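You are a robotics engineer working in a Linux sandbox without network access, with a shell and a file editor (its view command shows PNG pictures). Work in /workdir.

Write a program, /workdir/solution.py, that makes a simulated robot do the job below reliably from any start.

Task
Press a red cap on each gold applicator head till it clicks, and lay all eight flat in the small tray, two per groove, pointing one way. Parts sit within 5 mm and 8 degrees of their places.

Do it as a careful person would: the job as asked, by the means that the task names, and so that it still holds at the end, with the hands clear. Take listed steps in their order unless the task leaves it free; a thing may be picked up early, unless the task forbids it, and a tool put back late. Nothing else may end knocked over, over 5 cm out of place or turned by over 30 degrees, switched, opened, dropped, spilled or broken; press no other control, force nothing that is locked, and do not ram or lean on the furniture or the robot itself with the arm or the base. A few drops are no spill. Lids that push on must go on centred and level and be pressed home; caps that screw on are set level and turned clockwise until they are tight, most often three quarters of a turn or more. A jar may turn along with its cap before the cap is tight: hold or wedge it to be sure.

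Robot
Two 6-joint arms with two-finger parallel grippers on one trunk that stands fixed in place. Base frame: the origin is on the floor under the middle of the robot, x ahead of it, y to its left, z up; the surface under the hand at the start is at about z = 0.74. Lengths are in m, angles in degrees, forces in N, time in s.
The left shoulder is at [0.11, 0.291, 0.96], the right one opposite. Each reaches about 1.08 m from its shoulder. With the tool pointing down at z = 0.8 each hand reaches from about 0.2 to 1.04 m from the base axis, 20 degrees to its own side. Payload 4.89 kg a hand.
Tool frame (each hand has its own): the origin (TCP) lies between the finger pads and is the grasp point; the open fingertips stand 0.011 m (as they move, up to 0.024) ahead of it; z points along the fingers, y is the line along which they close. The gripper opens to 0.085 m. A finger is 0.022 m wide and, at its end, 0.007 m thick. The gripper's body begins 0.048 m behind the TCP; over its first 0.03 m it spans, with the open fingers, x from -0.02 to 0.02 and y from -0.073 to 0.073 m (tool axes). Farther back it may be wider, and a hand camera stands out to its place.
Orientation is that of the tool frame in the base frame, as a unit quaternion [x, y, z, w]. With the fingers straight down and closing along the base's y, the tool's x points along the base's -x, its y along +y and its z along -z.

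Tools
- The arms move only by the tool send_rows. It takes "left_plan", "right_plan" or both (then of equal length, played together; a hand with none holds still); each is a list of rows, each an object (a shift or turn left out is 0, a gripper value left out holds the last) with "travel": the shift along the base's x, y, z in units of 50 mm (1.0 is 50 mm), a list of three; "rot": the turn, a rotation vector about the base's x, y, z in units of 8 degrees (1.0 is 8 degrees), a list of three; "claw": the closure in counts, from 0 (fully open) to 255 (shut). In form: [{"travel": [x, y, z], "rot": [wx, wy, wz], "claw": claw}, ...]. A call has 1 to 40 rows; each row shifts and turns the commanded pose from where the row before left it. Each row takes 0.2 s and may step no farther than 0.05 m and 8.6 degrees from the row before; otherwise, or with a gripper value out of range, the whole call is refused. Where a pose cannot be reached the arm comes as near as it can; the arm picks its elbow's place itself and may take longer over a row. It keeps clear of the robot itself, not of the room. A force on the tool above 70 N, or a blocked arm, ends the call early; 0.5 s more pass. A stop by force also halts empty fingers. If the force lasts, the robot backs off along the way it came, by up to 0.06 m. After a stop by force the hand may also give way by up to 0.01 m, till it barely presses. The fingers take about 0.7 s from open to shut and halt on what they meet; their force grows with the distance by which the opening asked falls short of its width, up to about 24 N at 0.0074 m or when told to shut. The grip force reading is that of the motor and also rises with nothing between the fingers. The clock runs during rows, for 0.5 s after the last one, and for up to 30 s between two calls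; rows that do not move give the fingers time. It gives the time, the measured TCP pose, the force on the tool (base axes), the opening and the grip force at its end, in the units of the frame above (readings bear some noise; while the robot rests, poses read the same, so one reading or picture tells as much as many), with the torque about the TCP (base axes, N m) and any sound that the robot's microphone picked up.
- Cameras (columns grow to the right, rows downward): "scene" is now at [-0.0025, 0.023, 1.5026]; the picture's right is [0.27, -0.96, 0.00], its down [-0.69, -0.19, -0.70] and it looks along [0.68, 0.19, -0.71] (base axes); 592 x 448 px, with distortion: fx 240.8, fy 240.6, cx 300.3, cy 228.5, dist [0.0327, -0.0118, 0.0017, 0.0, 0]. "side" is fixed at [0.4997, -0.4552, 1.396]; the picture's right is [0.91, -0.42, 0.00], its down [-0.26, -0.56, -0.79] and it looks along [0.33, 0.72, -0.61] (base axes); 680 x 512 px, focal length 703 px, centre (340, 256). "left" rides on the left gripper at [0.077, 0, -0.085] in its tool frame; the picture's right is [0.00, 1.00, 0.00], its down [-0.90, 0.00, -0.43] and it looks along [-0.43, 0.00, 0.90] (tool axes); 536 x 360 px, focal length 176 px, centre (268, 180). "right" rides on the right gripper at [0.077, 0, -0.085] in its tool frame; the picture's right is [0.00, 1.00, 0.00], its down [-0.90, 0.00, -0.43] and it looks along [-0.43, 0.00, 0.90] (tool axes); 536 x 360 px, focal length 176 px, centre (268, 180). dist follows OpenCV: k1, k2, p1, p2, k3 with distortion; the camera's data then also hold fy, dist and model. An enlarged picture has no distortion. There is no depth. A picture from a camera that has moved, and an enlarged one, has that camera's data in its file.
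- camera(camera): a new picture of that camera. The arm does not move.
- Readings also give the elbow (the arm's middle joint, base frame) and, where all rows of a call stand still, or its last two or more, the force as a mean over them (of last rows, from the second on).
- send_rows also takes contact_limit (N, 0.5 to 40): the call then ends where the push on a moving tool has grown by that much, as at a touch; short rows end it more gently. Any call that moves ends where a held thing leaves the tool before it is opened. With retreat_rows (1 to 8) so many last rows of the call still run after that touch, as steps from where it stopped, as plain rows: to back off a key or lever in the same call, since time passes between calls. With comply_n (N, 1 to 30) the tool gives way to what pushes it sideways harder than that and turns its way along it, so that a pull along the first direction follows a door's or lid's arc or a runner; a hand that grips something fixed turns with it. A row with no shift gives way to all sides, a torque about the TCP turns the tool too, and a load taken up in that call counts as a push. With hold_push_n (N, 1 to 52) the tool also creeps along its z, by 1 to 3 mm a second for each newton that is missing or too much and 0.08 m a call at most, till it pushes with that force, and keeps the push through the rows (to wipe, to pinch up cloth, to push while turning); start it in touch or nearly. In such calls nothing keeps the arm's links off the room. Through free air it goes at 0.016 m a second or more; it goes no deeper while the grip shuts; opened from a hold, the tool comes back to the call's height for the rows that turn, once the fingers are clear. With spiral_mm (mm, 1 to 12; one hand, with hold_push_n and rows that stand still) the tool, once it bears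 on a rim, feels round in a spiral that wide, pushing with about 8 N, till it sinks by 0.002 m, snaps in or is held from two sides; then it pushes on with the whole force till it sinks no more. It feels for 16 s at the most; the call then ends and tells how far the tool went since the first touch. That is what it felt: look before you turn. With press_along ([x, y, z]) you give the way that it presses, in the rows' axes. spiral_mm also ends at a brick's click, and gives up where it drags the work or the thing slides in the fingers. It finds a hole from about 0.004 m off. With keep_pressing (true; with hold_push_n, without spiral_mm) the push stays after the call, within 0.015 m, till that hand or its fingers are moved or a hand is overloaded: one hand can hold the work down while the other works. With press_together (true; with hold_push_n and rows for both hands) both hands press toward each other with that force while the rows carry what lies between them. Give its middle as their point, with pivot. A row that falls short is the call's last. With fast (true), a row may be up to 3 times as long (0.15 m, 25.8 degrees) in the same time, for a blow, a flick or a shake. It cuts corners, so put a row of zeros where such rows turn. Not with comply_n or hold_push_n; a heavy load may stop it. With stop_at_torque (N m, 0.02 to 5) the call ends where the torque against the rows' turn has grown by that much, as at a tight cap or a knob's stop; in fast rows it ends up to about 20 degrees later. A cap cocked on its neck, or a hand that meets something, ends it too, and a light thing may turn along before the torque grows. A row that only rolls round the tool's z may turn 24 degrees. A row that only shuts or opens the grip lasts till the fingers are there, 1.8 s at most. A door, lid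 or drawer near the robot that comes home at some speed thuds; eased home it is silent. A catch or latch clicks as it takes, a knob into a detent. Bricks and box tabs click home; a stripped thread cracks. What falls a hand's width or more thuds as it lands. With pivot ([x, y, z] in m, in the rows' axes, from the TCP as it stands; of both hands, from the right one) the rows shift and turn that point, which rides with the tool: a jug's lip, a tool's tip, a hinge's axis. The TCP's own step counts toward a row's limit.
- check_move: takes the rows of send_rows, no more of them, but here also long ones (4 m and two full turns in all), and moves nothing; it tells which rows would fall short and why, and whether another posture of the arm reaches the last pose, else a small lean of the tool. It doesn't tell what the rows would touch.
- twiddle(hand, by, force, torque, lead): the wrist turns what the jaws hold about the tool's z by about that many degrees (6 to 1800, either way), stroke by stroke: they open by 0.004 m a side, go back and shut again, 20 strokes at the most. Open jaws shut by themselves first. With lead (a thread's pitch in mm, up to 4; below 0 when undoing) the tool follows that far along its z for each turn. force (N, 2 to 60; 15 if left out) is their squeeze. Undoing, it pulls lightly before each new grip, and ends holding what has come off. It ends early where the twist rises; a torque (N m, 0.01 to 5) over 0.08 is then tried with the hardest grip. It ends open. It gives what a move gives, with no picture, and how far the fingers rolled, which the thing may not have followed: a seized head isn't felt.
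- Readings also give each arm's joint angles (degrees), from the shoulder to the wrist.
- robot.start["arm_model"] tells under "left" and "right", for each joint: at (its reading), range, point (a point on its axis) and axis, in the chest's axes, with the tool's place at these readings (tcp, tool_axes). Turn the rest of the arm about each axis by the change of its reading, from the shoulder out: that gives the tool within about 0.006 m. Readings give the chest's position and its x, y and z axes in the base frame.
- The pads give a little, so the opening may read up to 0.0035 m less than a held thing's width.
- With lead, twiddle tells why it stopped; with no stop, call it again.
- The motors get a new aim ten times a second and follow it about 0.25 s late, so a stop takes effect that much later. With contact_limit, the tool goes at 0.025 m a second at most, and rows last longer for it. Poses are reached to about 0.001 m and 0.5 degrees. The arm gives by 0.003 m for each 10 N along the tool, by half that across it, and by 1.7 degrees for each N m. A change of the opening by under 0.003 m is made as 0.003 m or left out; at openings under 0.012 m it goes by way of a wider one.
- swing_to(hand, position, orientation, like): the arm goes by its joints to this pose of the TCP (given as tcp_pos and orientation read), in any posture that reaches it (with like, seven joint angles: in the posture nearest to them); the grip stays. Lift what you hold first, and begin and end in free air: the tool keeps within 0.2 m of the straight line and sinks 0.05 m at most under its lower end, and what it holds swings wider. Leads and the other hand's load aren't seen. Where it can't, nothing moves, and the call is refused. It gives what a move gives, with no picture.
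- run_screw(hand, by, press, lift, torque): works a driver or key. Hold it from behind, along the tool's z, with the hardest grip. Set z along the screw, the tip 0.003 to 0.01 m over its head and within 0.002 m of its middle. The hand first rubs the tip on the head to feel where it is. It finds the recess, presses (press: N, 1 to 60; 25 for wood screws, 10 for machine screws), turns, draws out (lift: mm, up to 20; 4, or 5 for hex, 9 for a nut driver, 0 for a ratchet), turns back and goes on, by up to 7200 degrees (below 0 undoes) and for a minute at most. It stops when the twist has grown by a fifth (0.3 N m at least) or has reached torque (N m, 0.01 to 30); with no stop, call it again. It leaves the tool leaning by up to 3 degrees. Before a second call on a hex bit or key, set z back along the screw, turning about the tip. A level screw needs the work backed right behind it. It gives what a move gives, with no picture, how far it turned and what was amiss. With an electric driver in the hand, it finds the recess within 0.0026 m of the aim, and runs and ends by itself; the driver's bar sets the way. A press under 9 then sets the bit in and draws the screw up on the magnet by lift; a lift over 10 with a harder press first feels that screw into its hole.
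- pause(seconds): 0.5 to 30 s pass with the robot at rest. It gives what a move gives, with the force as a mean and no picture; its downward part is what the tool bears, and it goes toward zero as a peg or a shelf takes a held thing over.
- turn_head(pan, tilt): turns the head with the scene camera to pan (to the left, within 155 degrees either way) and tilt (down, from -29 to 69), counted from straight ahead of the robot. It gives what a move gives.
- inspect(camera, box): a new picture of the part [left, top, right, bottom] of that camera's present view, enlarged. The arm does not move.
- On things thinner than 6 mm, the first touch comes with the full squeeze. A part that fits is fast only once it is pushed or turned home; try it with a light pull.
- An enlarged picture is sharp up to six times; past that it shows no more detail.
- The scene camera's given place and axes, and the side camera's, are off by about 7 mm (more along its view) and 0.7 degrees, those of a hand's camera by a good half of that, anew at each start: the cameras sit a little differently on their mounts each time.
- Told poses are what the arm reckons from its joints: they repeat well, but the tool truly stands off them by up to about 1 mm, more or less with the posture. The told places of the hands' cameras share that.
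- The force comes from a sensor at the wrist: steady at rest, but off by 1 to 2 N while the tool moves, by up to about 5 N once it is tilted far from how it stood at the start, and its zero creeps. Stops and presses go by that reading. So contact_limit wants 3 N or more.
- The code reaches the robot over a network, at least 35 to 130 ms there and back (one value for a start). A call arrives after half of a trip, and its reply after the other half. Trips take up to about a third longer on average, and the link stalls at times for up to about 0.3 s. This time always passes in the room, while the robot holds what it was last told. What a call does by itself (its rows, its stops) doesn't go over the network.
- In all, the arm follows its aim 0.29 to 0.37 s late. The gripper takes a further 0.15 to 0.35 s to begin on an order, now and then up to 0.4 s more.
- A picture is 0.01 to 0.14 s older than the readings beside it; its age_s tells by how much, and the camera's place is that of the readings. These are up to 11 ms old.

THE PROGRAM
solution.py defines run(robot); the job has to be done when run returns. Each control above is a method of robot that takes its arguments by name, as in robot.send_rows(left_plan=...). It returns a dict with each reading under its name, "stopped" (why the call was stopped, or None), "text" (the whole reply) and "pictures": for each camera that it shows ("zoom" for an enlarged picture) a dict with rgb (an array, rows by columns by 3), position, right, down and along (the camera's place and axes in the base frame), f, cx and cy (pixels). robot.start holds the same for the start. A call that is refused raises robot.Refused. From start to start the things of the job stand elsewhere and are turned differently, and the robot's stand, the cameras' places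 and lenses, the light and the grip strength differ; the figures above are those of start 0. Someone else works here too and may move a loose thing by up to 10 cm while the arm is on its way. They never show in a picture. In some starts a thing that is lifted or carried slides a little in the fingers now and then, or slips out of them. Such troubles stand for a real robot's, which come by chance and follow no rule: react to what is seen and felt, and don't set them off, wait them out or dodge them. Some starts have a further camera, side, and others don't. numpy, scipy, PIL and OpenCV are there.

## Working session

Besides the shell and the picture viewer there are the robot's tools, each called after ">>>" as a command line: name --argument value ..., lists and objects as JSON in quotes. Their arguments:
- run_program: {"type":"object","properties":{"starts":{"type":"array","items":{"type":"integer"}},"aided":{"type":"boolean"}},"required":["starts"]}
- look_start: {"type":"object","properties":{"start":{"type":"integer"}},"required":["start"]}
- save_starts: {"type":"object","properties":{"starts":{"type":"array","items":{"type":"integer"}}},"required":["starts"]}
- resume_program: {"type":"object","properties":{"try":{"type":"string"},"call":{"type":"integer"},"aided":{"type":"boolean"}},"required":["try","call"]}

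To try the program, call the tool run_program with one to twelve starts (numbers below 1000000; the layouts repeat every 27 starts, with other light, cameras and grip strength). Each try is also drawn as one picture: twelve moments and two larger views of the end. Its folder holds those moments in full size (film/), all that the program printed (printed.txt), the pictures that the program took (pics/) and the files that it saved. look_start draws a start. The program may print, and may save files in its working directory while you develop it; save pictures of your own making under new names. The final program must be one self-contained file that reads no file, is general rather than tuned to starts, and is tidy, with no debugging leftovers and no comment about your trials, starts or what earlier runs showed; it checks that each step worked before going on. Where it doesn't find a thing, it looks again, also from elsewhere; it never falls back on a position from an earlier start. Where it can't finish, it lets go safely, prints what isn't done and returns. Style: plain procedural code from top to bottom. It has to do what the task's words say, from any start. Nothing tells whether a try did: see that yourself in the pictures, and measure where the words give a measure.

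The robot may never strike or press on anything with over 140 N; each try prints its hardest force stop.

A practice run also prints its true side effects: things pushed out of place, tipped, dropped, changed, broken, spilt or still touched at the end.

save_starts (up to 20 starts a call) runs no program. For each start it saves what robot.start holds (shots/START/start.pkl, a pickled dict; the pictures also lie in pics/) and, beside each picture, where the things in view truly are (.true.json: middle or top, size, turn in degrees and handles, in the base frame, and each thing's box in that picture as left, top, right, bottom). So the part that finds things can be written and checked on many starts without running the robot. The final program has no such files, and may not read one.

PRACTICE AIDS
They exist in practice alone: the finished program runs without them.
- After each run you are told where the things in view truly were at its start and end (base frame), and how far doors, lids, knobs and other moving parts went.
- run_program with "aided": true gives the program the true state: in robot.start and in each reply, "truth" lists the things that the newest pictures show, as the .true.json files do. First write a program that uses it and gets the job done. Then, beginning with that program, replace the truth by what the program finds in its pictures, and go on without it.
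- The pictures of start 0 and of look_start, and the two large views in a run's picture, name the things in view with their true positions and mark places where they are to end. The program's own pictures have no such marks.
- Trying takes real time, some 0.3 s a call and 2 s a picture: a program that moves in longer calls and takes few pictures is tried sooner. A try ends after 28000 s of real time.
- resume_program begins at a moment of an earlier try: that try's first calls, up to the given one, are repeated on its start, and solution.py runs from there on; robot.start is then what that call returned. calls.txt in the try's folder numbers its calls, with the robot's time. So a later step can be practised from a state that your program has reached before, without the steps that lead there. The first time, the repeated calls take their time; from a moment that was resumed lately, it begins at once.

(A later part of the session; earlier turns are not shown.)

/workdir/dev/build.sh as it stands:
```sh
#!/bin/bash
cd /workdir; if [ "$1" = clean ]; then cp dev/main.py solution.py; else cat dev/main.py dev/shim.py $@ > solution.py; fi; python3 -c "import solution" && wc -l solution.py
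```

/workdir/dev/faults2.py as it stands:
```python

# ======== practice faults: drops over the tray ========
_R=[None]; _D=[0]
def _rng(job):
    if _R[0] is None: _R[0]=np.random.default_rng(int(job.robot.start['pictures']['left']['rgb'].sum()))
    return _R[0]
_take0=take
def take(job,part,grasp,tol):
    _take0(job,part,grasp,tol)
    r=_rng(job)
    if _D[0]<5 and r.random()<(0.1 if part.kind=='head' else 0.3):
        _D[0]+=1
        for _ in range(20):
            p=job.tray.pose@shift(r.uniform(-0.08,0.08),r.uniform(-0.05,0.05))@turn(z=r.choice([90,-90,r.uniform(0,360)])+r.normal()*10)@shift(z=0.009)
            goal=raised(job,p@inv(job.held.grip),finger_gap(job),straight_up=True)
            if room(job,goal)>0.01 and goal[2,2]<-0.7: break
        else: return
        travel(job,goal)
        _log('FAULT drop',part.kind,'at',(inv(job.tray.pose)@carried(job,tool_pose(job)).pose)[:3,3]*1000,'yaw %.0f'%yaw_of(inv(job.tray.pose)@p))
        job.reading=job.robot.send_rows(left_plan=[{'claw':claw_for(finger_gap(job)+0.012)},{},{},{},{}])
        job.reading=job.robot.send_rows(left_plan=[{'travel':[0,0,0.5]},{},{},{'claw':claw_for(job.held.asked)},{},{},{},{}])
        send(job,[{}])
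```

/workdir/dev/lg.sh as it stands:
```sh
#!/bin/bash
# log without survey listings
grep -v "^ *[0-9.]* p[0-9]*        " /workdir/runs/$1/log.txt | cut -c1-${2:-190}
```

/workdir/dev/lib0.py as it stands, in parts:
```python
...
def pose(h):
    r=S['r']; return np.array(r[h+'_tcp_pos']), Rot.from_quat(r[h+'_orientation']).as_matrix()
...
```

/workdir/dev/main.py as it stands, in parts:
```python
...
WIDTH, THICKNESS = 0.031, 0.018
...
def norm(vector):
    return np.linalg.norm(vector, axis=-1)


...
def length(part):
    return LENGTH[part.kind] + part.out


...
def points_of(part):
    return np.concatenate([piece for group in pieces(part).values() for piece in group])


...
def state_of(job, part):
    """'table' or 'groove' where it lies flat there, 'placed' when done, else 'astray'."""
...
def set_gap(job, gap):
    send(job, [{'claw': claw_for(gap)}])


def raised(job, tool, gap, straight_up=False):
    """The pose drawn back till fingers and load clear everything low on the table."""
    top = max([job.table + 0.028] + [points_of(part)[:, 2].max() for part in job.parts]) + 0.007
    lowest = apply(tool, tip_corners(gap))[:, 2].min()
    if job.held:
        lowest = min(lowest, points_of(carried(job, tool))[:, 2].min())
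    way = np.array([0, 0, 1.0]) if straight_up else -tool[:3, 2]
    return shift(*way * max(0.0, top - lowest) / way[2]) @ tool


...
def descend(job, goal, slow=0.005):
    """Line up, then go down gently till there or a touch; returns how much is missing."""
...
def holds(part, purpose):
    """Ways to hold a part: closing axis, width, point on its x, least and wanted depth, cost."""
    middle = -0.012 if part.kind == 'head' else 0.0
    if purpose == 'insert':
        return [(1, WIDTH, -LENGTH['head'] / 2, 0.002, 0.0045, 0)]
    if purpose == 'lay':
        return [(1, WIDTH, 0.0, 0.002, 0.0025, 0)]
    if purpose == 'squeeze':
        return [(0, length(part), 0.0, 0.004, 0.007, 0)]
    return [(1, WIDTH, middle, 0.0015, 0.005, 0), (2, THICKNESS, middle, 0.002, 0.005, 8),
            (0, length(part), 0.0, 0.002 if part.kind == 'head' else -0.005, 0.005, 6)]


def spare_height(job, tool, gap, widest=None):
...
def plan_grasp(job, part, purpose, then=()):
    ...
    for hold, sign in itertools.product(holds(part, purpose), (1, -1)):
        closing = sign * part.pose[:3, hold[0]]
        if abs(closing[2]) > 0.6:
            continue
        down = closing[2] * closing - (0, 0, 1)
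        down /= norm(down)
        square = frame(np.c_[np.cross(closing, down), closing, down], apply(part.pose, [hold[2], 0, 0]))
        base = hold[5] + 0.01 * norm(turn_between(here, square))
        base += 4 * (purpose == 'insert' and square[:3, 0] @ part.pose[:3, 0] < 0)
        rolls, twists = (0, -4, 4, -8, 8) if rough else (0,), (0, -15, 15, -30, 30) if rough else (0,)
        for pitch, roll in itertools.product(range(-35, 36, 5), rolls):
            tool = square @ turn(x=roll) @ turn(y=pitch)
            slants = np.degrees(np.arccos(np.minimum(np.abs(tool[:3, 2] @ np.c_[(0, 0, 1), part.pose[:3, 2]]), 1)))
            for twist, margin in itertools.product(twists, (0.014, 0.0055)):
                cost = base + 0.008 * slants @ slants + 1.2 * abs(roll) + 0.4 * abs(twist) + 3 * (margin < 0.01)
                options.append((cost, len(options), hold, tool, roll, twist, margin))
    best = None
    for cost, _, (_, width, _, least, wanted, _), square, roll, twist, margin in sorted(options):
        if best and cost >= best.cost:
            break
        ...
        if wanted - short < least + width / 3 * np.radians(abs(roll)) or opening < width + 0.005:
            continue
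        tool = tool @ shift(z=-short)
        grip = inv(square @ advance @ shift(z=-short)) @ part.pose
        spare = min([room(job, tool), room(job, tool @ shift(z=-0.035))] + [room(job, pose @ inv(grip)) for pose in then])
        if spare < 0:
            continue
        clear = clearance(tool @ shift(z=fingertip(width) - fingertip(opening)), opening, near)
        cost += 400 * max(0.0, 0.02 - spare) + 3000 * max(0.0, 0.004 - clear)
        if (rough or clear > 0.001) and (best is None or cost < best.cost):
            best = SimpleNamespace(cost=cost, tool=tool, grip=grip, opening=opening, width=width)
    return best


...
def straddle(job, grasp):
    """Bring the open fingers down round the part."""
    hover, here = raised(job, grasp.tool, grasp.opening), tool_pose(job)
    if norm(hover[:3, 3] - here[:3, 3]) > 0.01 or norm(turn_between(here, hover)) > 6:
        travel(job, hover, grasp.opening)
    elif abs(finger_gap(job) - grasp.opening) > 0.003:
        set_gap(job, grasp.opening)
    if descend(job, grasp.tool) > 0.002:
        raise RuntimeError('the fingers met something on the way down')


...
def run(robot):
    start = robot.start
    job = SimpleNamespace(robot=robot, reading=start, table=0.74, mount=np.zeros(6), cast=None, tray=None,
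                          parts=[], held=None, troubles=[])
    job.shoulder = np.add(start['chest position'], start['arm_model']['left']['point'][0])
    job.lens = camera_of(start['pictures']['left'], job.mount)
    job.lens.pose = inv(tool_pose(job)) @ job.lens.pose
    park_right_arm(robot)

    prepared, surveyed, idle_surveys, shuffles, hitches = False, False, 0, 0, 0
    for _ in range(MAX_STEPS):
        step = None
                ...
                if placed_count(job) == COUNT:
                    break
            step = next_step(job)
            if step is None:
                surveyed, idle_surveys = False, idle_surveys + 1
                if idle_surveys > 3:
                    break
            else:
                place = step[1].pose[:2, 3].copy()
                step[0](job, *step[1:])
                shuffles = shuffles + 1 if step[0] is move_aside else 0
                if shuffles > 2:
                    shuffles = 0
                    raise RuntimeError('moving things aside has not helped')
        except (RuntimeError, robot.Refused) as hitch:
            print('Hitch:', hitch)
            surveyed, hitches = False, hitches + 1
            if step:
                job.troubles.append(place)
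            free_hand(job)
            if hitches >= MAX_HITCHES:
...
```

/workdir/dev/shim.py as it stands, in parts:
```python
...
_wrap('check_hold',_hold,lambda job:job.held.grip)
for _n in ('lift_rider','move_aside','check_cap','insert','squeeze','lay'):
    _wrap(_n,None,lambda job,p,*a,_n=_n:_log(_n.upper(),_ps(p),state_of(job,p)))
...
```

```bash
cd /workdir/dev; cp main.py main_024pre.py
python3 - <<'E'
s=open('main.py').read()
def rep(a,b):
    global s
    assert s.count(a)==1,(a,s.count(a))
    s=s.replace(a,b)
rep("""    top = max([job.table + 0.028] + [points_of(part)[:, 2].max() for part in job.parts]) + 0.007
""","""    tops = [points_of(part)[:, 2].max() + 0.008 * (state_of(job, part) == 'astray') for part in job.parts]
    top = max([job.table + 0.028] + tops) + 0.007
""")
rep("""    return [(1, WIDTH, middle, 0.0015, 0.005, 0), (2, THICKNESS, middle, 0.002, 0.005, 8),
            (0, length(part), 0.0, 0.002 if part.kind == 'head' else -0.005, 0.005, 6)]
""","""    return [(1, WIDTH, middle, 0.0015, 0.005, 0), (2, THICKNESS, middle, 0.002, 0.005, 8),
            (0, length(part), 0.0, 0.002 if part.kind == 'head' else -0.005, 0.005, 6),
            (1, WIDTH, middle, -0.004, 0.005, 28)]
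""")
rep("""        base += 4 * (purpose == 'insert' and square[:3, 0] @ part.pose[:3, 0] < 0)
""","""        base += 4 * (purpose == 'insert' and square[:3, 0] @ part.pose[:3, 0] < 0)
        base += 25 * sum(norm(tool[:2, 3] - square[:2, 3]) < 0.02 and abs(tool[:3, 1] @ closing) > 0.8
                         for tool in job.failed_grasps)
""")
rep("""        cost += 400 * max(0.0, 0.02 - spare) + 3000 * max(0.0, 0.004 - clear)
""","""        cost += 400 * max(0.0, 0.02 - spare) + 3000 * max(0.0, 0.004 - clear) + 30 * (clear < 0)
""")
rep("""    if descend(job, grasp.tool) > 0.002:
        raise""","""    if descend(job, grasp.tool) > 0.002:
        job.failed_grasps.append(grasp.tool)
        raise""")
rep("""        set_gap(job, grasp.opening)
        raise RuntimeError('the grip on a %s failed' % part.kind)""","""        job.failed_grasps.append(grasp.tool)
        set_gap(job, grasp.opening)
        raise RuntimeError('the grip on a %s failed' % part.kind)""")
rep("""parts=[], held=None, troubles=[])""","""parts=[], held=None, troubles=[], failed_grasps=[])""")
rep("""                place = step[1].pose[:2, 3].copy()
                step[0](job, *step[1:])
""","""                place = step[1].pose[:2, 3].copy()
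                # A part that lies astray may hide others or shift them as it is lifted.
                surveyed = state_of(job, step[1]) != 'astray'
                step[0](job, *step[1:])
""")
open('main.py','w').write(s)
s=open('shim.py').read()
s=s.replace("('lift_rider','move_aside'","('move_aside'")
open('shim.py','w').write(s)
E
cd /workdir; grep -n "failed_grasps\|SimpleNamespace(" dev/rep.py dev/t20.py | head; cat dev/rep.py | head -60; bash dev/build.sh dev/faults2.py
```

```text
dev/rep.py:14:    job=SimpleNamespace(robot=SimpleNamespace(inspect=lambda **k:{'pictures':{'zoom':picture}}),reading=reading,table=table,mount=mount,cast=cast,tray=tray,parts=list(parts),held=None,troubles=[],lens=SimpleNamespace(size=(536,360)),shoulder=np.array([.06,.42,.96]))
import sys,glob,json,pickle; sys.path.insert(0,'/workdir/dev')
from main import *
import main
from PIL import Image
np.set_printoptions(precision=2,suppress=True,linewidth=200)
_FS={}
def pic(run,n):
    fs=_FS.setdefault(run,None) or sorted(glob.glob(f'/workdir/runs/{run}/pics/*zoom*.png'),key=lambda f:int(f.split('/')[-1].split('_')[0])); _FS[run]=fs
    f=fs[n-1]; j=json.load(open(f[:-4]+'.json')); j['rgb']=np.array(Image.open(f).convert('RGB')); return j
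def mont(ims,cols,name='a.png'):
    ims=list(ims)+[np.zeros_like(ims[0])]*(-len(ims)%cols)
    cv2.imwrite('/workdir/'+name,np.vstack([np.hstack(ims[i:i+cols]) for i in range(0,len(ims),cols)])[...,::-1])
def fake(picture,reading,mount=np.zeros(6),cast=None,tray=None,table=0.74,parts=()):
    job=SimpleNamespace(robot=SimpleNamespace(inspect=lambda **k:{'pictures':{'zoom':picture}}),reading=reading,table=table,mount=mount,cast=cast,tray=tray,parts=list(parts),held=None,troubles=[],lens=SimpleNamespace(size=(536,360)),shoulder=np.array([.06,.42,.96]))
    return job,look(job)
def draw(view,sights,part,im=None,tol=0.5):
    im=view.rgb.copy() if im is None else im
    for s in sights:
        E=np.concatenate(list(s.edges.values()))
        for e,r in zip(E,misfits([s],part)): cv2.circle(im,tuple(np.round(e).astype(int).tolist()),1,(255,0,255) if r>tol else (0,0,255) if r<-tol else (0,255,0),-1)
    for g in pieces(part).values():
        for p in g: cv2.polylines(im,[cv2.convexHull(np.round(project(view.camera,p)).astype('i4'))],True,(255,255,0),1)
    return im
def ps(p): return '%s%s yaw %.1f up %.2f out %.1f err %.2f'%(p.kind,p.pose[:3,3]*1000,yaw_of(p.pose),p.pose[2,2],p.out*1000,p.error)

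_RC={}
def rec(run):
    if run not in _RC: _RC[run]=pickle.load(open(f'/workdir/runs/{run}/rec.pkl','rb'))
    return _RC[run]
def replay(run,n):
    r=rec(run)[n-1]; job,v=fake(pic(run,n),r['reading'],r['mount'],r['cast'],r['tray'],r['table'],r['parts']); job.held=r['held']; return job,v,r
def truepart(t):
    k='head' if 'head' in t['name'] else 'cap'
    return new_part(k,shift(*t['centre'])@turn(z=t['yaw']-90)@turn(y=t['tilt']-90))
1436 solution.py
```

>>> run_program --starts '[513,515,517,518,520,521,522,523]' --aided true

```text
start 513: the program ran to its end; ended at 1004 s after 493 calls; force stops 0; side effects: none; picture: runs/024_start513/film.png
truly, at the start (base frame, m): small grooved tray middle [0.672, 0.23, 0.747], turned -89.0 degrees; gold applicator head middle [0.768, 0.378, 0.747], turned 66.0 degrees; gold applicator head middle [0.592, 0.114, 0.747], turned 163.0 degrees; gold applicator head middle [0.599, 0.386, 0.747], turned 157.0 degrees; gold applicator head middle [0.877, 0.15, 0.747], turned 109.0 degrees; gold applicator head middle [0.718, 0.045, 0.747], turned -5.0 degrees; gold applicator head middle [0.78, 0.118, 0.747], turned 180.0 degrees; gold applicator head middle [0.659, 0.082, 0.747], turned -168.0 degrees; gold applicator head middle [0.836, 0.36, 0.747], turned 169.0 degrees; red cap middle [0.752, 0.26, 0.752], turned 1.0 degrees; red cap middle [0.753, 0.205, 0.752], turned 1.0 degrees; red cap middle [0.698, 0.259, 0.752], turned 1.0 degrees; red cap middle [0.699, 0.201, 0.752], turned 1.0 degrees; red cap middle [0.644, 0.258, 0.752], turned 1.0 degrees; red cap middle [0.645, 0.202, 0.752], turned 1.0 degrees; red cap middle [0.59, 0.255, 0.752], turned 1.0 degrees
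truly, at the end (base frame, m): small grooved tray middle [0.671, 0.228, 0.747], turned -88.0 degrees; gold applicator head middle [0.753, 0.208, 0.752], turned 2.0 degrees; gold applicator head middle [0.643, 0.257, 0.752], turned 2.0 degrees; gold applicator head middle [0.697, 0.258, 0.752], turned 2.0 degrees; gold applicator head middle [0.699, 0.205, 0.752], turned 2.0 degrees; gold applicator head middle [0.591, 0.202, 0.752], turned 2.0 degrees; gold applicator head middle [0.589, 0.254, 0.753], turned 2.0 degrees; gold applicator head middle [0.645, 0.204, 0.752], turned 2.0 degrees; gold applicator head middle [0.751, 0.261, 0.752], turned 2.0 degrees; red cap middle [0.752, 0.253, 0.752], turned 2.0 degrees; red cap middle [0.753, 0.2, 0.752], turned 2.0 degrees; red cap middle [0.698, 0.251, 0.752], turned -178.0 degrees; red cap middle [0.699, 0.198, 0.752], turned 2.0 degrees; red cap middle [0.644, 0.249, 0.752], turned 2.0 degrees; red cap middle [0.645, 0.197, 0.752], turned 2.0 degrees; red cap middle [0.589, 0.246, 0.753], turned 2.0 degrees
Hitch: the part slipped out of the fingers
Hitch: the part slipped out of the fingers
Hitch: the part slipped out of the fingers
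Hitch: the part slipped out of the fingers
Hitch: the part slipped out of the fingers
All eight heads are capped and lie in the tray.

start 515: the program ran to its end; ended at 1256 s after 600 calls; force stops 0; side effects: none; picture: runs/024_start515/film.png
truly, at the start (base frame, m): small grooved tray middle [0.45, 0.165, 0.747], turned -89.0 degrees; gold applicator head middle [0.59, 0.291, 0.747], turned 20.0 degrees; gold applicator head middle [0.611, 0.166, 0.747], turned -61.0 degrees; gold applicator head middle [0.568, 0.368, 0.747], turned 13.0 degrees; gold applicator head middle [0.317, -0.064, 0.747], turned 76.0 degrees; gold applicator head middle [0.321, 0.05, 0.747], turned 110.0 degrees; gold applicator head middle [0.346, 0.326, 0.747], turned -132.0 degrees; gold applicator head middle [0.457, 0.365, 0.747], turned 40.0 degrees; gold applicator head middle [0.572, -0.064, 0.747], turned -101.0 degrees; red cap middle [0.53, 0.195, 0.752], turned 1.0 degrees; red cap middle [0.532, 0.14, 0.752], turned 1.0 degrees; red cap middle [0.476, 0.193, 0.752], turned 1.0 degrees; red cap middle [0.478, 0.136, 0.752], turned 1.0 degrees; red cap middle [0.422, 0.193, 0.752], turned 1.0 degrees; red cap middle [0.424, 0.137, 0.752], turned 1.0 degrees; red cap middle [0.368, 0.19, 0.752], turned 1.0 degrees
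truly, at the end (base frame, m): small grooved tray middle [0.45, 0.168, 0.747], turned -88.0 degrees; gold applicator head middle [0.37, 0.142, 0.752], turned 2.0 degrees; gold applicator head middle [0.368, 0.194, 0.752], turned 2.0 degrees; gold applicator head middle [0.422, 0.198, 0.752], turned 2.0 degrees; gold applicator head middle [0.424, 0.144, 0.752], turned 2.0 degrees; gold applicator head middle [0.53, 0.201, 0.752], turned 2.0 degrees; gold applicator head middle [0.476, 0.198, 0.752], turned 2.0 degrees; gold applicator head middle [0.532, 0.148, 0.752], turned 2.0 degrees; gold applicator head middle [0.478, 0.145, 0.752], turned 2.0 degrees; red cap middle [0.53, 0.194, 0.752], turned 2.0 degrees; red cap middle [0.532, 0.141, 0.752], turned 2.0 degrees; red cap middle [0.476, 0.191, 0.752], turned 2.0 degrees; red cap middle [0.478, 0.138, 0.752], turned 2.0 degrees; red cap middle [0.422, 0.19, 0.752], turned 2.0 degrees; red cap middle [0.424, 0.137, 0.752], turned 2.0 degrees; red cap middle [0.368, 0.187, 0.752], turned 2.0 degrees
Hitch: the part slipped out of the fingers
Hitch: the part slipped out of the fingers
Hitch: the part slipped out of the fingers
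Hitch: the part slipped out of the fingers
Hitch: the part slipped out of the fingers
Hitch: the part slipped out of the fingers
All eight heads are capped and lie in the tray.

start 517: the program ran to its end; ended at 1515 s after 695 calls; force stops 0; side effects: none; picture: runs/024_start517/film.png
truly, at the start (base frame, m): small grooved tray middle [0.711, 0.152, 0.747], turned -92.0 degrees; gold applicator head middle [0.685, 0.392, 0.747], turned 99.0 degrees; gold applicator head middle [0.55, 0.059, 0.747], turned -14.0 degrees; gold applicator head middle [0.742, 0.285, 0.747], turned 79.0 degrees; gold applicator head middle [0.639, -0.029, 0.747], turned 132.0 degrees; gold applicator head middle [0.755, 0.394, 0.747], turned 127.0 degrees; gold applicator head middle [0.872, -0.008, 0.747], turned 90.0 degrees; gold applicator head middle [0.548, 0.209, 0.747], turned 76.0 degrees; gold applicator head middle [0.875, 0.215, 0.747], turned 165.0 degrees; red cap middle [0.793, 0.177, 0.752], turned -2.0 degrees; red cap middle [0.791, 0.123, 0.752], turned -2.0 degrees; red cap middle [0.739, 0.179, 0.752], turned -2.0 degrees; red cap middle [0.737, 0.122, 0.752], turned -2.0 degrees; red cap middle [0.685, 0.182, 0.752], turned -2.0 degrees; red cap middle [0.683, 0.126, 0.752], turned -2.0 degrees; red cap middle [0.631, 0.182, 0.752], turned -2.0 degrees
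truly, at the end (base frame, m): small grooved tray middle [0.709, 0.155, 0.747], turned -92.0 degrees; gold applicator head middle [0.683, 0.185, 0.752], turned -2.0 degrees; gold applicator head middle [0.681, 0.132, 0.752], turned -2.0 degrees; gold applicator head middle [0.791, 0.183, 0.752], turned -2.0 degrees; gold applicator head middle [0.735, 0.131, 0.752], turned -2.0 degrees; gold applicator head middle [0.737, 0.183, 0.752], turned -2.0 degrees; gold applicator head middle [0.789, 0.13, 0.752], turned -2.0 degrees; gold applicator head middle [0.627, 0.134, 0.752], turned -2.0 degrees; gold applicator head middle [0.629, 0.187, 0.752], turned -2.0 degrees; red cap middle [0.791, 0.176, 0.752], turned -2.0 degrees; red cap middle [0.789, 0.122, 0.752], turned -2.0 degrees; red cap middle [0.737, 0.176, 0.752], turned -2.0 degrees; red cap middle [0.735, 0.124, 0.752], turned -2.0 degrees; red cap middle [0.683, 0.178, 0.752], turned -2.0 degrees; red cap middle [0.681, 0.125, 0.752], turned -2.0 degrees; red cap middle [0.629, 0.18, 0.752], turned -2.0 degrees
Hitch: the part slipped out of the fingers
Hitch: the part slipped out of the fingers
Hitch: the part slipped out of the fingers
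Hitch: the part slipped out of the fingers
Hitch: the grip on a head failed
Hitch: moving things aside has not helped
Hitch: the grip on a head failed
Hitch: the grip on a head failed
Hitch: the grip on a head failed
Hitch: the part slipped out of the fingers
Not done: 1 of the 8 capped heads are not in their places in the tray.

start 518: the program ran to its end; ended at 1128 s after 556 calls; force stops 0; side effects: none; picture: runs/024_start518/film.png
truly, at the start (base frame, m): small grooved tray middle [0.746, 0.18, 0.747], turned -90.0 degrees; gold applicator head middle [0.875, -0.003, 0.747], turned 41.0 degrees; gold applicator head middle [0.689, -0.057, 0.747], turned -161.0 degrees; gold applicator head middle [0.616, 0.029, 0.747], turned -147.0 degrees; gold applicator head middle [0.862, 0.317, 0.747], turned -33.0 degrees; gold applicator head middle [0.805, 0.426, 0.747], turned 137.0 degrees; gold applicator head middle [0.907, 0.185, 0.747], turned 140.0 degrees; gold applicator head middle [0.789, 0.497, 0.747], turned -106.0 degrees; gold applicator head middle [0.703, 0.068, 0.747], turned -177.0 degrees; red cap middle [0.827, 0.207, 0.752], turned 0.0 degrees; red cap middle [0.827, 0.153, 0.752], turned 0.0 degrees; red cap middle [0.773, 0.208, 0.752], turned 0.0 degrees; red cap middle [0.773, 0.15, 0.752], turned 0.0 degrees; red cap middle [0.719, 0.209, 0.752], turned 0.0 degrees; red cap middle [0.719, 0.152, 0.752], turned 0.0 degrees; red cap middle [0.665, 0.207, 0.752], turned 0.0 degrees
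truly, at the end (base frame, m): small grooved tray middle [0.746, 0.183, 0.747], turned -90.0 degrees; gold applicator head middle [0.827, 0.159, 0.752], turned 0.0 degrees; gold applicator head middle [0.665, 0.16, 0.752], turned 0.0 degrees; gold applicator head middle [0.719, 0.212, 0.752], turned 0.0 degrees; gold applicator head middle [0.827, 0.213, 0.752], turned 0.0 degrees; gold applicator head middle [0.773, 0.16, 0.752], turned 0.0 degrees; gold applicator head middle [0.665, 0.212, 0.752], turned 0.0 degrees; gold applicator head middle [0.719, 0.16, 0.752], turned 0.0 degrees; gold applicator head middle [0.773, 0.211, 0.752], turned 0.0 degrees; red cap middle [0.827, 0.205, 0.752], turned 0.0 degrees; red cap middle [0.827, 0.152, 0.752], turned 0.0 degrees; red cap middle [0.773, 0.204, 0.752], turned 0.0 degrees; red cap middle [0.773, 0.153, 0.752], turned 0.0 degrees; red cap middle [0.719, 0.153, 0.752], turned 0.0 degrees; red cap middle [0.719, 0.205, 0.752], turned 0.0 degrees; red cap middle [0.665, 0.205, 0.752], turned 0.0 degrees
Hitch: the part slipped out of the fingers
Hitch: the part slipped out of the fingers
Hitch: the part slipped out of the fingers
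Hitch: the part slipped out of the fingers
Hitch: the part slipped out of the fingers
All eight heads are capped and lie in the tray.

start 520: the program ran to its end; ended at 1190 s after 565 calls; force stops 0; side effects: none; picture: runs/024_start520/film.png
truly, at the start (base frame, m): small grooved tray middle [0.802, 0.133, 0.747], turned -102.0 degrees; gold applicator head middle [0.728, 0.319, 0.747], turned -20.0 degrees; gold applicator head middle [0.825, -0.064, 0.747], turned -65.0 degrees; gold applicator head middle [0.659, 0.408, 0.747], turned -163.0 degrees; gold applicator head middle [0.981, 0.223, 0.747], turned 36.0 degrees; gold applicator head middle [0.925, 0.309, 0.747], turned -49.0 degrees; gold applicator head middle [0.971, 0.121, 0.747], turned 162.0 degrees; gold applicator head middle [0.815, 0.279, 0.747], turned 30.0 degrees; gold applicator head middle [0.763, 0.0, 0.747], turned 87.0 degrees; red cap middle [0.887, 0.143, 0.752], turned -12.0 degrees; red cap middle [0.876, 0.09, 0.752], turned -12.0 degrees; red cap middle [0.834, 0.154, 0.752], turned -12.0 degrees; red cap middle [0.822, 0.098, 0.752], turned -12.0 degrees; red cap middle [0.782, 0.167, 0.752], turned -12.0 degrees; red cap middle [0.77, 0.112, 0.752], turned -12.0 degrees; red cap middle [0.728, 0.176, 0.752], turned -12.0 degrees
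truly, at the end (base frame, m): small grooved tray middle [0.803, 0.132, 0.747], turned -102.0 degrees; gold applicator head middle [0.772, 0.115, 0.752], turned -12.0 degrees; gold applicator head middle [0.824, 0.103, 0.752], turned -12.0 degrees; gold applicator head middle [0.719, 0.127, 0.752], turned -12.0 degrees; gold applicator head middle [0.783, 0.168, 0.752], turned -12.0 degrees; gold applicator head middle [0.835, 0.156, 0.752], turned -12.0 degrees; gold applicator head middle [0.729, 0.177, 0.752], turned -12.0 degrees; gold applicator head middle [0.888, 0.145, 0.752], turned -12.0 degrees; gold applicator head middle [0.877, 0.093, 0.752], turned -12.0 degrees; red cap middle [0.887, 0.138, 0.752], turned -12.0 degrees; red cap middle [0.876, 0.086, 0.752], turned -12.0 degrees; red cap middle [0.834, 0.149, 0.752], turned -12.0 degrees; red cap middle [0.823, 0.096, 0.752], turned -12.0 degrees; red cap middle [0.781, 0.161, 0.752], turned -12.0 degrees; red cap middle [0.77, 0.108, 0.752], turned -12.0 degrees; red cap middle [0.728, 0.17, 0.752], turned -12.0 degrees
Hitch: the part slipped out of the fingers
Hitch: the part slipped out of the fingers
Hitch: the part slipped out of the fingers
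Hitch: the part slipped out of the fingers
Hitch: the fingers met something on the way down
Hitch: the fingers met something on the way down
Hitch: the part slipped out of the fingers
All eight heads are capped and lie in the tray.

start 521: the program ran to its end; ended at 1548 s after 783 calls; force stops 0; side effects: none; picture: runs/024_start521/film.png
truly, at the start (base frame, m): small grooved tray middle [0.746, 0.28, 0.747], turned -90.0 degrees; gold applicator head middle [0.801, 0.155, 0.747], turned -121.0 degrees; gold applicator head middle [0.702, 0.447, 0.747], turned -51.0 degrees; gold applicator head middle [0.77, 0.43, 0.747], turned -15.0 degrees; gold applicator head middle [0.736, 0.013, 0.747], turned -44.0 degrees; gold applicator head middle [0.593, 0.308, 0.747], turned 37.0 degrees; gold applicator head middle [0.708, 0.143, 0.747], turned 95.0 degrees; gold applicator head middle [0.925, 0.18, 0.747], turned 107.0 degrees; gold applicator head middle [0.909, 0.309, 0.747], turned -58.0 degrees; red cap middle [0.827, 0.307, 0.752], turned 0.0 degrees; red cap middle [0.827, 0.253, 0.752], turned 0.0 degrees; red cap middle [0.773, 0.308, 0.752], turned 0.0 degrees; red cap middle [0.773, 0.25, 0.752], turned 0.0 degrees; red cap middle [0.719, 0.309, 0.752], turned 0.0 degrees; red cap middle [0.719, 0.252, 0.752], turned 0.0 degrees; red cap middle [0.665, 0.307, 0.752], turned 0.0 degrees
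truly, at the end (base frame, m): small grooved tray middle [0.745, 0.291, 0.747], turned -88.0 degrees; gold applicator head middle [0.717, 0.319, 0.752], turned 2.0 degrees; gold applicator head middle [0.825, 0.324, 0.752], turned 2.0 degrees; gold applicator head middle [0.718, 0.266, 0.752], turned 2.0 degrees; gold applicator head middle [0.664, 0.264, 0.752], turned 2.0 degrees; gold applicator head middle [0.771, 0.322, 0.752], turned 2.0 degrees; gold applicator head middle [0.772, 0.269, 0.752], turned 2.0 degrees; gold applicator head middle [0.663, 0.316, 0.752], turned 2.0 degrees; gold applicator head middle [0.826, 0.273, 0.752], turned 2.0 degrees; red cap middle [0.825, 0.317, 0.752], turned 2.0 degrees; red cap middle [0.826, 0.266, 0.752], turned 2.0 degrees; red cap middle [0.771, 0.315, 0.752], turned 2.0 degrees; red cap middle [0.772, 0.261, 0.752], turned 2.0 degrees; red cap middle [0.717, 0.311, 0.752], turned 2.0 degrees; red cap middle [0.718, 0.258, 0.752], turned 2.0 degrees; red cap middle [0.663, 0.309, 0.752], turned 2.0 degrees
Hitch: the part slipped out of the fingers
Hitch: the fingers met something on the way down
Hitch: the part slipped out of the fingers
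Hitch: the part slipped out of the fingers
Hitch: the part slipped out of the fingers
Hitch: the fingers met something on the way down
Hitch: the part slipped out of the fingers
Hitch: the fingers met something on the way down
Hitch: the grip on a head failed
Hitch: the grip on a head failed
Hitch: the grip on a head failed
Hitch: the grip on a head failed
Hitch: the grip on a head failed
Hitch: the part slipped out of the fingers
Hitch: the fingers met something on the way down
Not done: 1 of the 8 capped heads are not in their places in the tray.

start 522: the program ran to its end; ended at 1390 s after 704 calls; force stops 0; side effects: none; picture: runs/024_start522/film.png
truly, at the start (base frame, m): small grooved tray middle [0.858, 0.218, 0.747], turned -105.0 degrees; gold applicator head middle [0.886, 0.412, 0.747], turned 161.0 degrees; gold applicator head middle [0.774, 0.065, 0.747], turned 4.0 degrees; gold applicator head middle [0.994, 0.433, 0.747], turned 142.0 degrees; gold applicator head middle [0.852, 0.349, 0.747], turned -89.0 degrees; gold applicator head middle [0.928, 0.517, 0.747], turned 67.0 degrees; gold applicator head middle [0.803, -0.005, 0.747], turned -139.0 degrees; gold applicator head middle [0.728, 0.401, 0.747], turned -5.0 degrees; gold applicator head middle [0.889, 0.015, 0.747], turned 32.0 degrees; red cap middle [0.943, 0.223, 0.752], turned -15.0 degrees; red cap middle [0.929, 0.171, 0.752], turned -15.0 degrees; red cap middle [0.891, 0.238, 0.752], turned -15.0 degrees; red cap middle [0.876, 0.182, 0.752], turned -15.0 degrees; red cap middle [0.839, 0.253, 0.752], turned -15.0 degrees; red cap middle [0.825, 0.199, 0.752], turned -15.0 degrees; red cap middle [0.787, 0.265, 0.752], turned -15.0 degrees
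truly, at the end (base frame, m): small grooved tray middle [0.851, 0.221, 0.747], turned -105.0 degrees; gold applicator head middle [0.871, 0.191, 0.752], turned -15.0 degrees; gold applicator head middle [0.832, 0.254, 0.752], turned -15.0 degrees; gold applicator head middle [0.818, 0.205, 0.752], turned -15.0 degrees; gold applicator head middle [0.937, 0.229, 0.752], turned 165.0 degrees; gold applicator head middle [0.882, 0.234, 0.752], turned 165.0 degrees; gold applicator head middle [0.767, 0.219, 0.752], turned -15.0 degrees; gold applicator head middle [0.923, 0.178, 0.752], turned -15.0 degrees; gold applicator head middle [0.78, 0.27, 0.752], turned -15.0 degrees; red cap middle [0.935, 0.222, 0.752], turned -15.0 degrees; red cap middle [0.921, 0.171, 0.752], turned -15.0 degrees; red cap middle [0.884, 0.241, 0.752], turned 165.0 degrees; red cap middle [0.869, 0.184, 0.752], turned -15.0 degrees; red cap middle [0.83, 0.247, 0.752], turned -15.0 degrees; red cap middle [0.817, 0.198, 0.752], turned -15.0 degrees; red cap middle [0.778, 0.263, 0.752], turned -15.0 degrees
Hitch: the part slipped out of the fingers
Hitch: the part slipped out of the fingers
Hitch: the part slipped out of the fingers
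Hitch: the part slipped out of the fingers
Hitch: the part slipped out of the fingers
Hitch: the grip on a pair failed
Hitch: the grip on a pair failed
Hitch: stopped in row 1 (left hand): the held thing left the tool; the commanded pose is now the measured one
Hitch: the grip on a pair failed
Hitch: the grip on a pair failed
Hitch: the fingers met something on the way down
Hitch: the fingers met something on the way down
Hitch: the grip on a pair failed
Hitch: the grip on a pair failed
Hitch: the fingers met something on the way down
Not done: 2 of the 8 capped heads are not in their places in the tray.

start 523: the program ran to its end; ended at 1328 s after 629 calls; force stops 0; side effects: none; picture: runs/024_start523/film.png
truly, at the start (base frame, m): small grooved tray middle [0.781, 0.241, 0.747], turned -93.0 degrees; gold applicator head middle [0.828, 0.04, 0.747], turned -139.0 degrees; gold applicator head middle [0.588, 0.288, 0.747], turned 28.0 degrees; gold applicator head middle [0.604, 0.212, 0.747], turned 54.0 degrees; gold applicator head middle [0.683, 0.072, 0.747], turned -71.0 degrees; gold applicator head middle [0.852, 0.387, 0.747], turned 176.0 degrees; gold applicator head middle [0.836, 0.107, 0.747], turned -174.0 degrees; gold applicator head middle [0.614, 0.397, 0.747], turned -4.0 degrees; gold applicator head middle [0.833, -0.029, 0.747], turned -148.0 degrees; red cap middle [0.864, 0.264, 0.752], turned -3.0 degrees; red cap middle [0.861, 0.21, 0.752], turned -3.0 degrees; red cap middle [0.81, 0.267, 0.752], turned -3.0 degrees; red cap middle [0.806, 0.21, 0.752], turned -3.0 degrees; red cap middle [0.756, 0.271, 0.752], turned -3.0 degrees; red cap middle [0.753, 0.215, 0.752], turned -3.0 degrees; red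 cap middle [0.702, 0.272, 0.752], turned -3.0 degrees
truly, at the end (base frame, m): small grooved tray middle [0.781, 0.244, 0.747], turned -93.0 degrees; gold applicator head middle [0.862, 0.217, 0.753], turned -3.0 degrees; gold applicator head middle [0.702, 0.278, 0.752], turned -3.0 degrees; gold applicator head middle [0.699, 0.225, 0.752], turned -3.0 degrees; gold applicator head middle [0.756, 0.275, 0.752], turned -3.0 degrees; gold applicator head middle [0.81, 0.272, 0.752], turned -3.0 degrees; gold applicator head middle [0.807, 0.219, 0.752], turned -3.0 degrees; gold applicator head middle [0.863, 0.269, 0.752], turned -3.0 degrees; gold applicator head middle [0.753, 0.222, 0.752], turned -3.0 degrees; red cap middle [0.863, 0.262, 0.752], turned -3.0 degrees; red cap middle [0.861, 0.21, 0.753], turned -3.0 degrees; red cap middle [0.809, 0.265, 0.752], turned -3.0 degrees; red cap middle [0.807, 0.212, 0.752], turned -3.0 degrees; red cap middle [0.755, 0.268, 0.752], turned -3.0 degrees; red cap middle [0.753, 0.215, 0.752], turned -3.0 degrees; red cap middle [0.701, 0.271, 0.752], turned -3.0 degrees
Hitch: the part slipped out of the fingers
Hitch: the part slipped out of the fingers
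Hitch: the part slipped out of the fingers
Hitch: the part slipped out of the fingers
Hitch: the fingers met something on the way down
Hitch: the fingers met something on the way down
Hitch: the fingers met something on the way down
Hitch: the part slipped out of the fingers
All eight heads are capped and lie in the tray.
```

```bash
cd /workdir; bash dev/lg.sh 024_start517 200 | grep -n "FAULT\|!!\|SURVEY\|astray" | head -70
```

```text
5:  55.9 p020 SURVEY tray[710.4 154.1 740.1] yaw -1.5 up 1.00 out 0.0 err 0.18 wall [  0. 100.] 0.636 {'head': 8, 'cap': 8, 'pair': 0} cpu 10.7
37: 127.4 p026 FAULT drop cap at [-66.9  49.   43.5] yaw -92
38: 133.2 p026 !! in send : the part slipped out of the fingers
39: 148.9 p037 SURVEY tray[710.3 154.8 740.1] yaw -1.3 up 1.00 out 0.0 err 0.15 wall [  0. 100.] 0.636 {'head': 7, 'cap': 7, 'pair': 1} cpu 6.3
40: 148.9 p037 MOVE_ASIDE cap[652.8 214.9 763.1] yaw -85.9 up 1.00 out 0.0 err 0.17 astray
41: 156.6 p039   examine cap[653.4 213.5 763.7] yaw -85.7 up 0.98 out 0.0 err 0.17 astray moved [ 0.6 -1.3  0.6] 12.5   TRUE-est [ 0.6 -1.5  0.3] dyaw -0.3 tilt 90 (est 88)
48: 192.7 p051 SURVEY tray[710.2 154.7 740.1] yaw -1.3 up 1.00 out 0.0 err 0.15 wall [  0. 100.] 0.636 {'head': 7, 'cap': 7, 'pair': 1} cpu 5.8
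60: 219.6 p053 FAULT drop pair at [31.4 -7.4 43.8] yaw 81
61: 225.6 p053 !! in send : the part slipped out of the fingers
62: 243.0 p064 SURVEY tray[710.1 154.7 740.1] yaw -1.3 up 1.00 out 0.0 err 0.17 wall [  0. 100.] 0.636 {'head': 7, 'cap': 7, 'pair': 1} cpu 8.6
63: 243.0 p064 MOVE_ASIDE pair[740.7 148.2 770.1] yaw 79.4 up 1.00 out 0.0 err 0.14 astray
64: 249.8 p066   examine pair[741.3 147.4 770.2] yaw 79.1 up 1.00 out 0.2 err 0.09 astray moved [ 0.5 -0.8  0.1] 0.7   TRUE-est [-0.1 -1.4  0.8] dyaw -0.1 tilt 90 (est 90)
71: 297.7 p078 SURVEY tray[710.2 154.7 740.1] yaw -1.3 up 1.00 out 0.0 err 0.17 wall [ -1.4 100. ] 0.626 {'head': 7, 'cap': 7, 'pair': 1} cpu 5.2
229: 667.9 p119 FAULT drop pair at [76.4  2.8 43.6] yaw 2
230: 673.7 p119 !! in send : the part slipped out of the fingers
231: 691.6 p127 SURVEY tray[710.4 156.7 740.1] yaw -1.4 up 1.00 out 0.0 err 0.15 wall [ -1. 100.] 0.631 {'head': 4, 'cap': 4, 'pair': 3} cpu 8.5
232: 691.6 p127 MOVE_ASIDE head[739.2 158.9 760.9] yaw 178.3 up 0.99 out 0.0 err 0.30 astray
233: 703.5 p129   examine head[740.3 157.3 759.1] yaw 179.0 up 0.97 out 0.0 err 0.28 astray moved [ 1.1 -1.6 -1.8] 4.5   TRUE-est [-1.3 25.7 -7.1] dyaw -1.0 tilt 90 (est 103)
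237: 716.8 p129 FAULT drop head at [58.7 17.6 43.9] yaw 134
238: 722.8 p129 !! in send : the part slipped out of the fingers
239: 740.3 p137 SURVEY tray[710.3 157.  740.1] yaw -1.5 up 1.00 out 0.0 err 0.18 wall [  0. 100.] 0.636 {'head': 3, 'cap': 4, 'pair': 4} cpu 6.9
240: 740.3 p137 MOVE_ASIDE pair[807.1 148.9 763.1] yaw -49.1 up 1.00 out 0.0 err 1.12 astray
241: 753.3 p139   examine pair[806.6 148.3 769. ] yaw -50.2 up 0.97 out 0.0 err 0.23 astray moved [-0.5 -0.6  5.9] 14.0   TRUE-est [-0.1 -1.3 -0.3] dyaw 2.2 tilt 100 (est 100)
248: 797.6 p148 SURVEY tray[710.3 156.7 740.1] yaw -1.4 up 1.00 out 0.0 err 0.17 wall [ -1.1 100. ] 0.627 {'head': 4, 'cap': 4, 'pair': 4} cpu 4.6
249: 797.6 p148 MOVE_ASIDE head[788.  144.9 783.1] yaw -89.4 up 0.00 out 0.0 err 0.87 astray
250: 807.9 p150   examine head[792.4 144.7 778.1] yaw -32.0 up -0.05 out 0.0 err 0.75 astray moved [ 4.5 -0.2 -5.1] 178.0   TRUE-est [ -1.4 -14.7 -26.1] dyaw 30.0 tilt 90 (est 5)
255: 826.3 p150 !! in take : the grip on a head failed
256: 841.0 p159 SURVEY tray[708.9 156.4 740.1] yaw -1.5 up 1.00 out 0.0 err 0.16 wall [ -0.7 100. ] 0.632 {'head': 4, 'cap': 4, 'pair': 4} cpu 4.8
257: 841.0 p159 MOVE_ASIDE head[796.1 138.6 749.9] yaw -66.7 up 0.99 out 0.0 err 0.89 astray
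258: 853.0 p161   examine head[797.1 150.8 766.4] yaw 17.1 up 0.11 out 0.0 err 0.32 astray moved [ 0.9 12.2 16.5] 147.5   TRUE-est [ -7.1 -20.8 -14.4] dyaw -19.1 tilt 90 (est 25)
259: 873.2 p170 SURVEY tray[709.2 156.8 740.1] yaw -1.5 up 1.00 out 0.0 err 0.17 wall [  0. 100.] 0.636 {'head': 4, 'cap': 4, 'pair': 4} cpu 4.8
260: 873.2 p170 MOVE_ASIDE head[789.7 133.4 749.9] yaw -91.1 up 0.99 out 0.0 err 0.14 astray
261: 880.7 p172   examine head[789.8 131.4 752.2] yaw -91.3 up 1.00 out 0.0 err 0.13 astray moved [ 0.  -2.   2.3] 8.0   TRUE-est [ 0.2 -1.4 -0.2] dyaw -0.7 tilt 90 (est 91)
266: 892.1 p172 !! in take : the grip on a head failed
267: 907.0 p181 SURVEY tray[708.5 156.8 740.1] yaw -1.4 up 1.00 out 0.0 err 0.16 wall [ -0.9 100. ] 0.630 {'head': 4, 'cap': 4, 'pair': 4} cpu 5.0
268: 907.0 p181 MOVE_ASIDE head[793.1 136.2 760.9] yaw -68.4 up 0.99 out 0.0 err 0.82 astray
269: 915.2 p183   examine head[789.2 131.7 754.9] yaw -91.1 up 0.99 out 0.0 err 0.20 astray moved [-3.9 -4.5 -6.1] 28.1   TRUE-est [-0.2 -1.7 -2.9] dyaw -0.9 tilt 90 (est 82)
274: 925.5 p183 !! in take : the grip on a head failed
275: 940.4 p192 SURVEY tray[708.2 156.4 740.1] yaw -1.4 up 1.00 out 0.0 err 0.16 wall [  0. 100.] 0.636 {'head': 4, 'cap': 4, 'pair': 4} cpu 4.9
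276: 940.4 p192 MOVE_ASIDE head[795.1 138.  749.9] yaw -68.9 up 0.99 out 0.0 err 0.77 astray
277: 953.0 p194   examine head[795.1 149.6 767.5] yaw 9.4 up 0.05 out 0.0 err 0.32 astray moved [ 0.  11.6 17.6] 151.4   TRUE-est [ -6.1 -19.6 -15.5] dyaw -11.4 tilt 90 (est 21)
278: 975.0 p203 SURVEY tray[707.8 156.5 740.1] yaw -1.4 up 1.00 out 0.0 err 0.17 wall [ -0.8 100. ] 0.631 {'head': 4, 'cap': 4, 'pair': 4} cpu 5.0
279: 975.0 p203 MOVE_ASIDE head[781.7 139.2 749.9] yaw -117.2 up 0.99 out 0.0 err 0.83 astray
280: 982.2 p205   examine head[788.6 145.8 768.2] yaw -98.5 up 0.24 out 0.0 err 0.47 astray moved [ 6.9  6.6 18.2] 87.0   TRUE-est [  0.4 -15.8 -16.2] dyaw 6.5 tilt 90 (est 14)
285: 997.3 p205 !! in take : the grip on a head failed
286:1011.3 p214 SURVEY tray[708.3 156.8 740.1] yaw -1.4 up 1.00 out 0.0 err 0.19 wall [  0. 100.] 0.636 {'head': 4, 'cap': 4, 'pair': 4} cpu 4.8
335:1145.2 p228 FAULT drop cap at [-16.5   4.8  87.6] yaw -98
336:1151.5 p228 !! in send : the part slipped out of the fingers
337:1165.2 p234 SURVEY tray[708.3 156.6 740.1] yaw -1.4 up 1.00 out 0.0 err 0.16 wall [  0. 100.] 0.636 {'head': 3, 'cap': 3, 'pair': 5} cpu 3.5
338:1165.2 p234 MOVE_ASIDE cap[714.9 158.3 763.1] yaw -89.5 up 1.00 out 0.0 err 0.32 astray
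339:1175.1 p236   examine cap[711.  154.7 770.8] yaw -92.8 up -0.04 out 0.0 err 0.43 astray moved [-3.9 -3.6  7.7] 92.3   TRUE-est [ 26.   21.3 -18.8] dyaw 0.8 tilt 90 (est 88)
348:1241.1 p243 SURVEY tray[708.2 156.6 740.1] yaw -1.4 up 1.00 out 0.0 err 0.17 wall [  0. 100.] 0.636 {'head': 3, 'cap': 3, 'pair': 5} cpu 3.5
422:1473.3 p266 SURVEY tray[708.3 156.9 740.1] yaw -1.6 up 1.00 out 0.0 err 0.18 wall [  0. 100.] 0.636 {'head': 1, 'cap': 1, 'pair': 7} cpu 2.3
423:1493.3 p273 SURVEY tray[708.1 156.9 740.1] yaw -1.5 up 1.00 out 0.0 err 0.17 wall [  0. 100.] 0.636 {'head': 1, 'cap': 1, 'pair': 7} cpu 3.1
424:1513.0 p280 SURVEY tray[708.  157.  740.1] yaw -1.5 up 1.00 out 0.0 err 0.18 wall [  0. 100.] 0.636 {'head': 1, 'cap': 1, 'pair': 7} cpu 3.1
```

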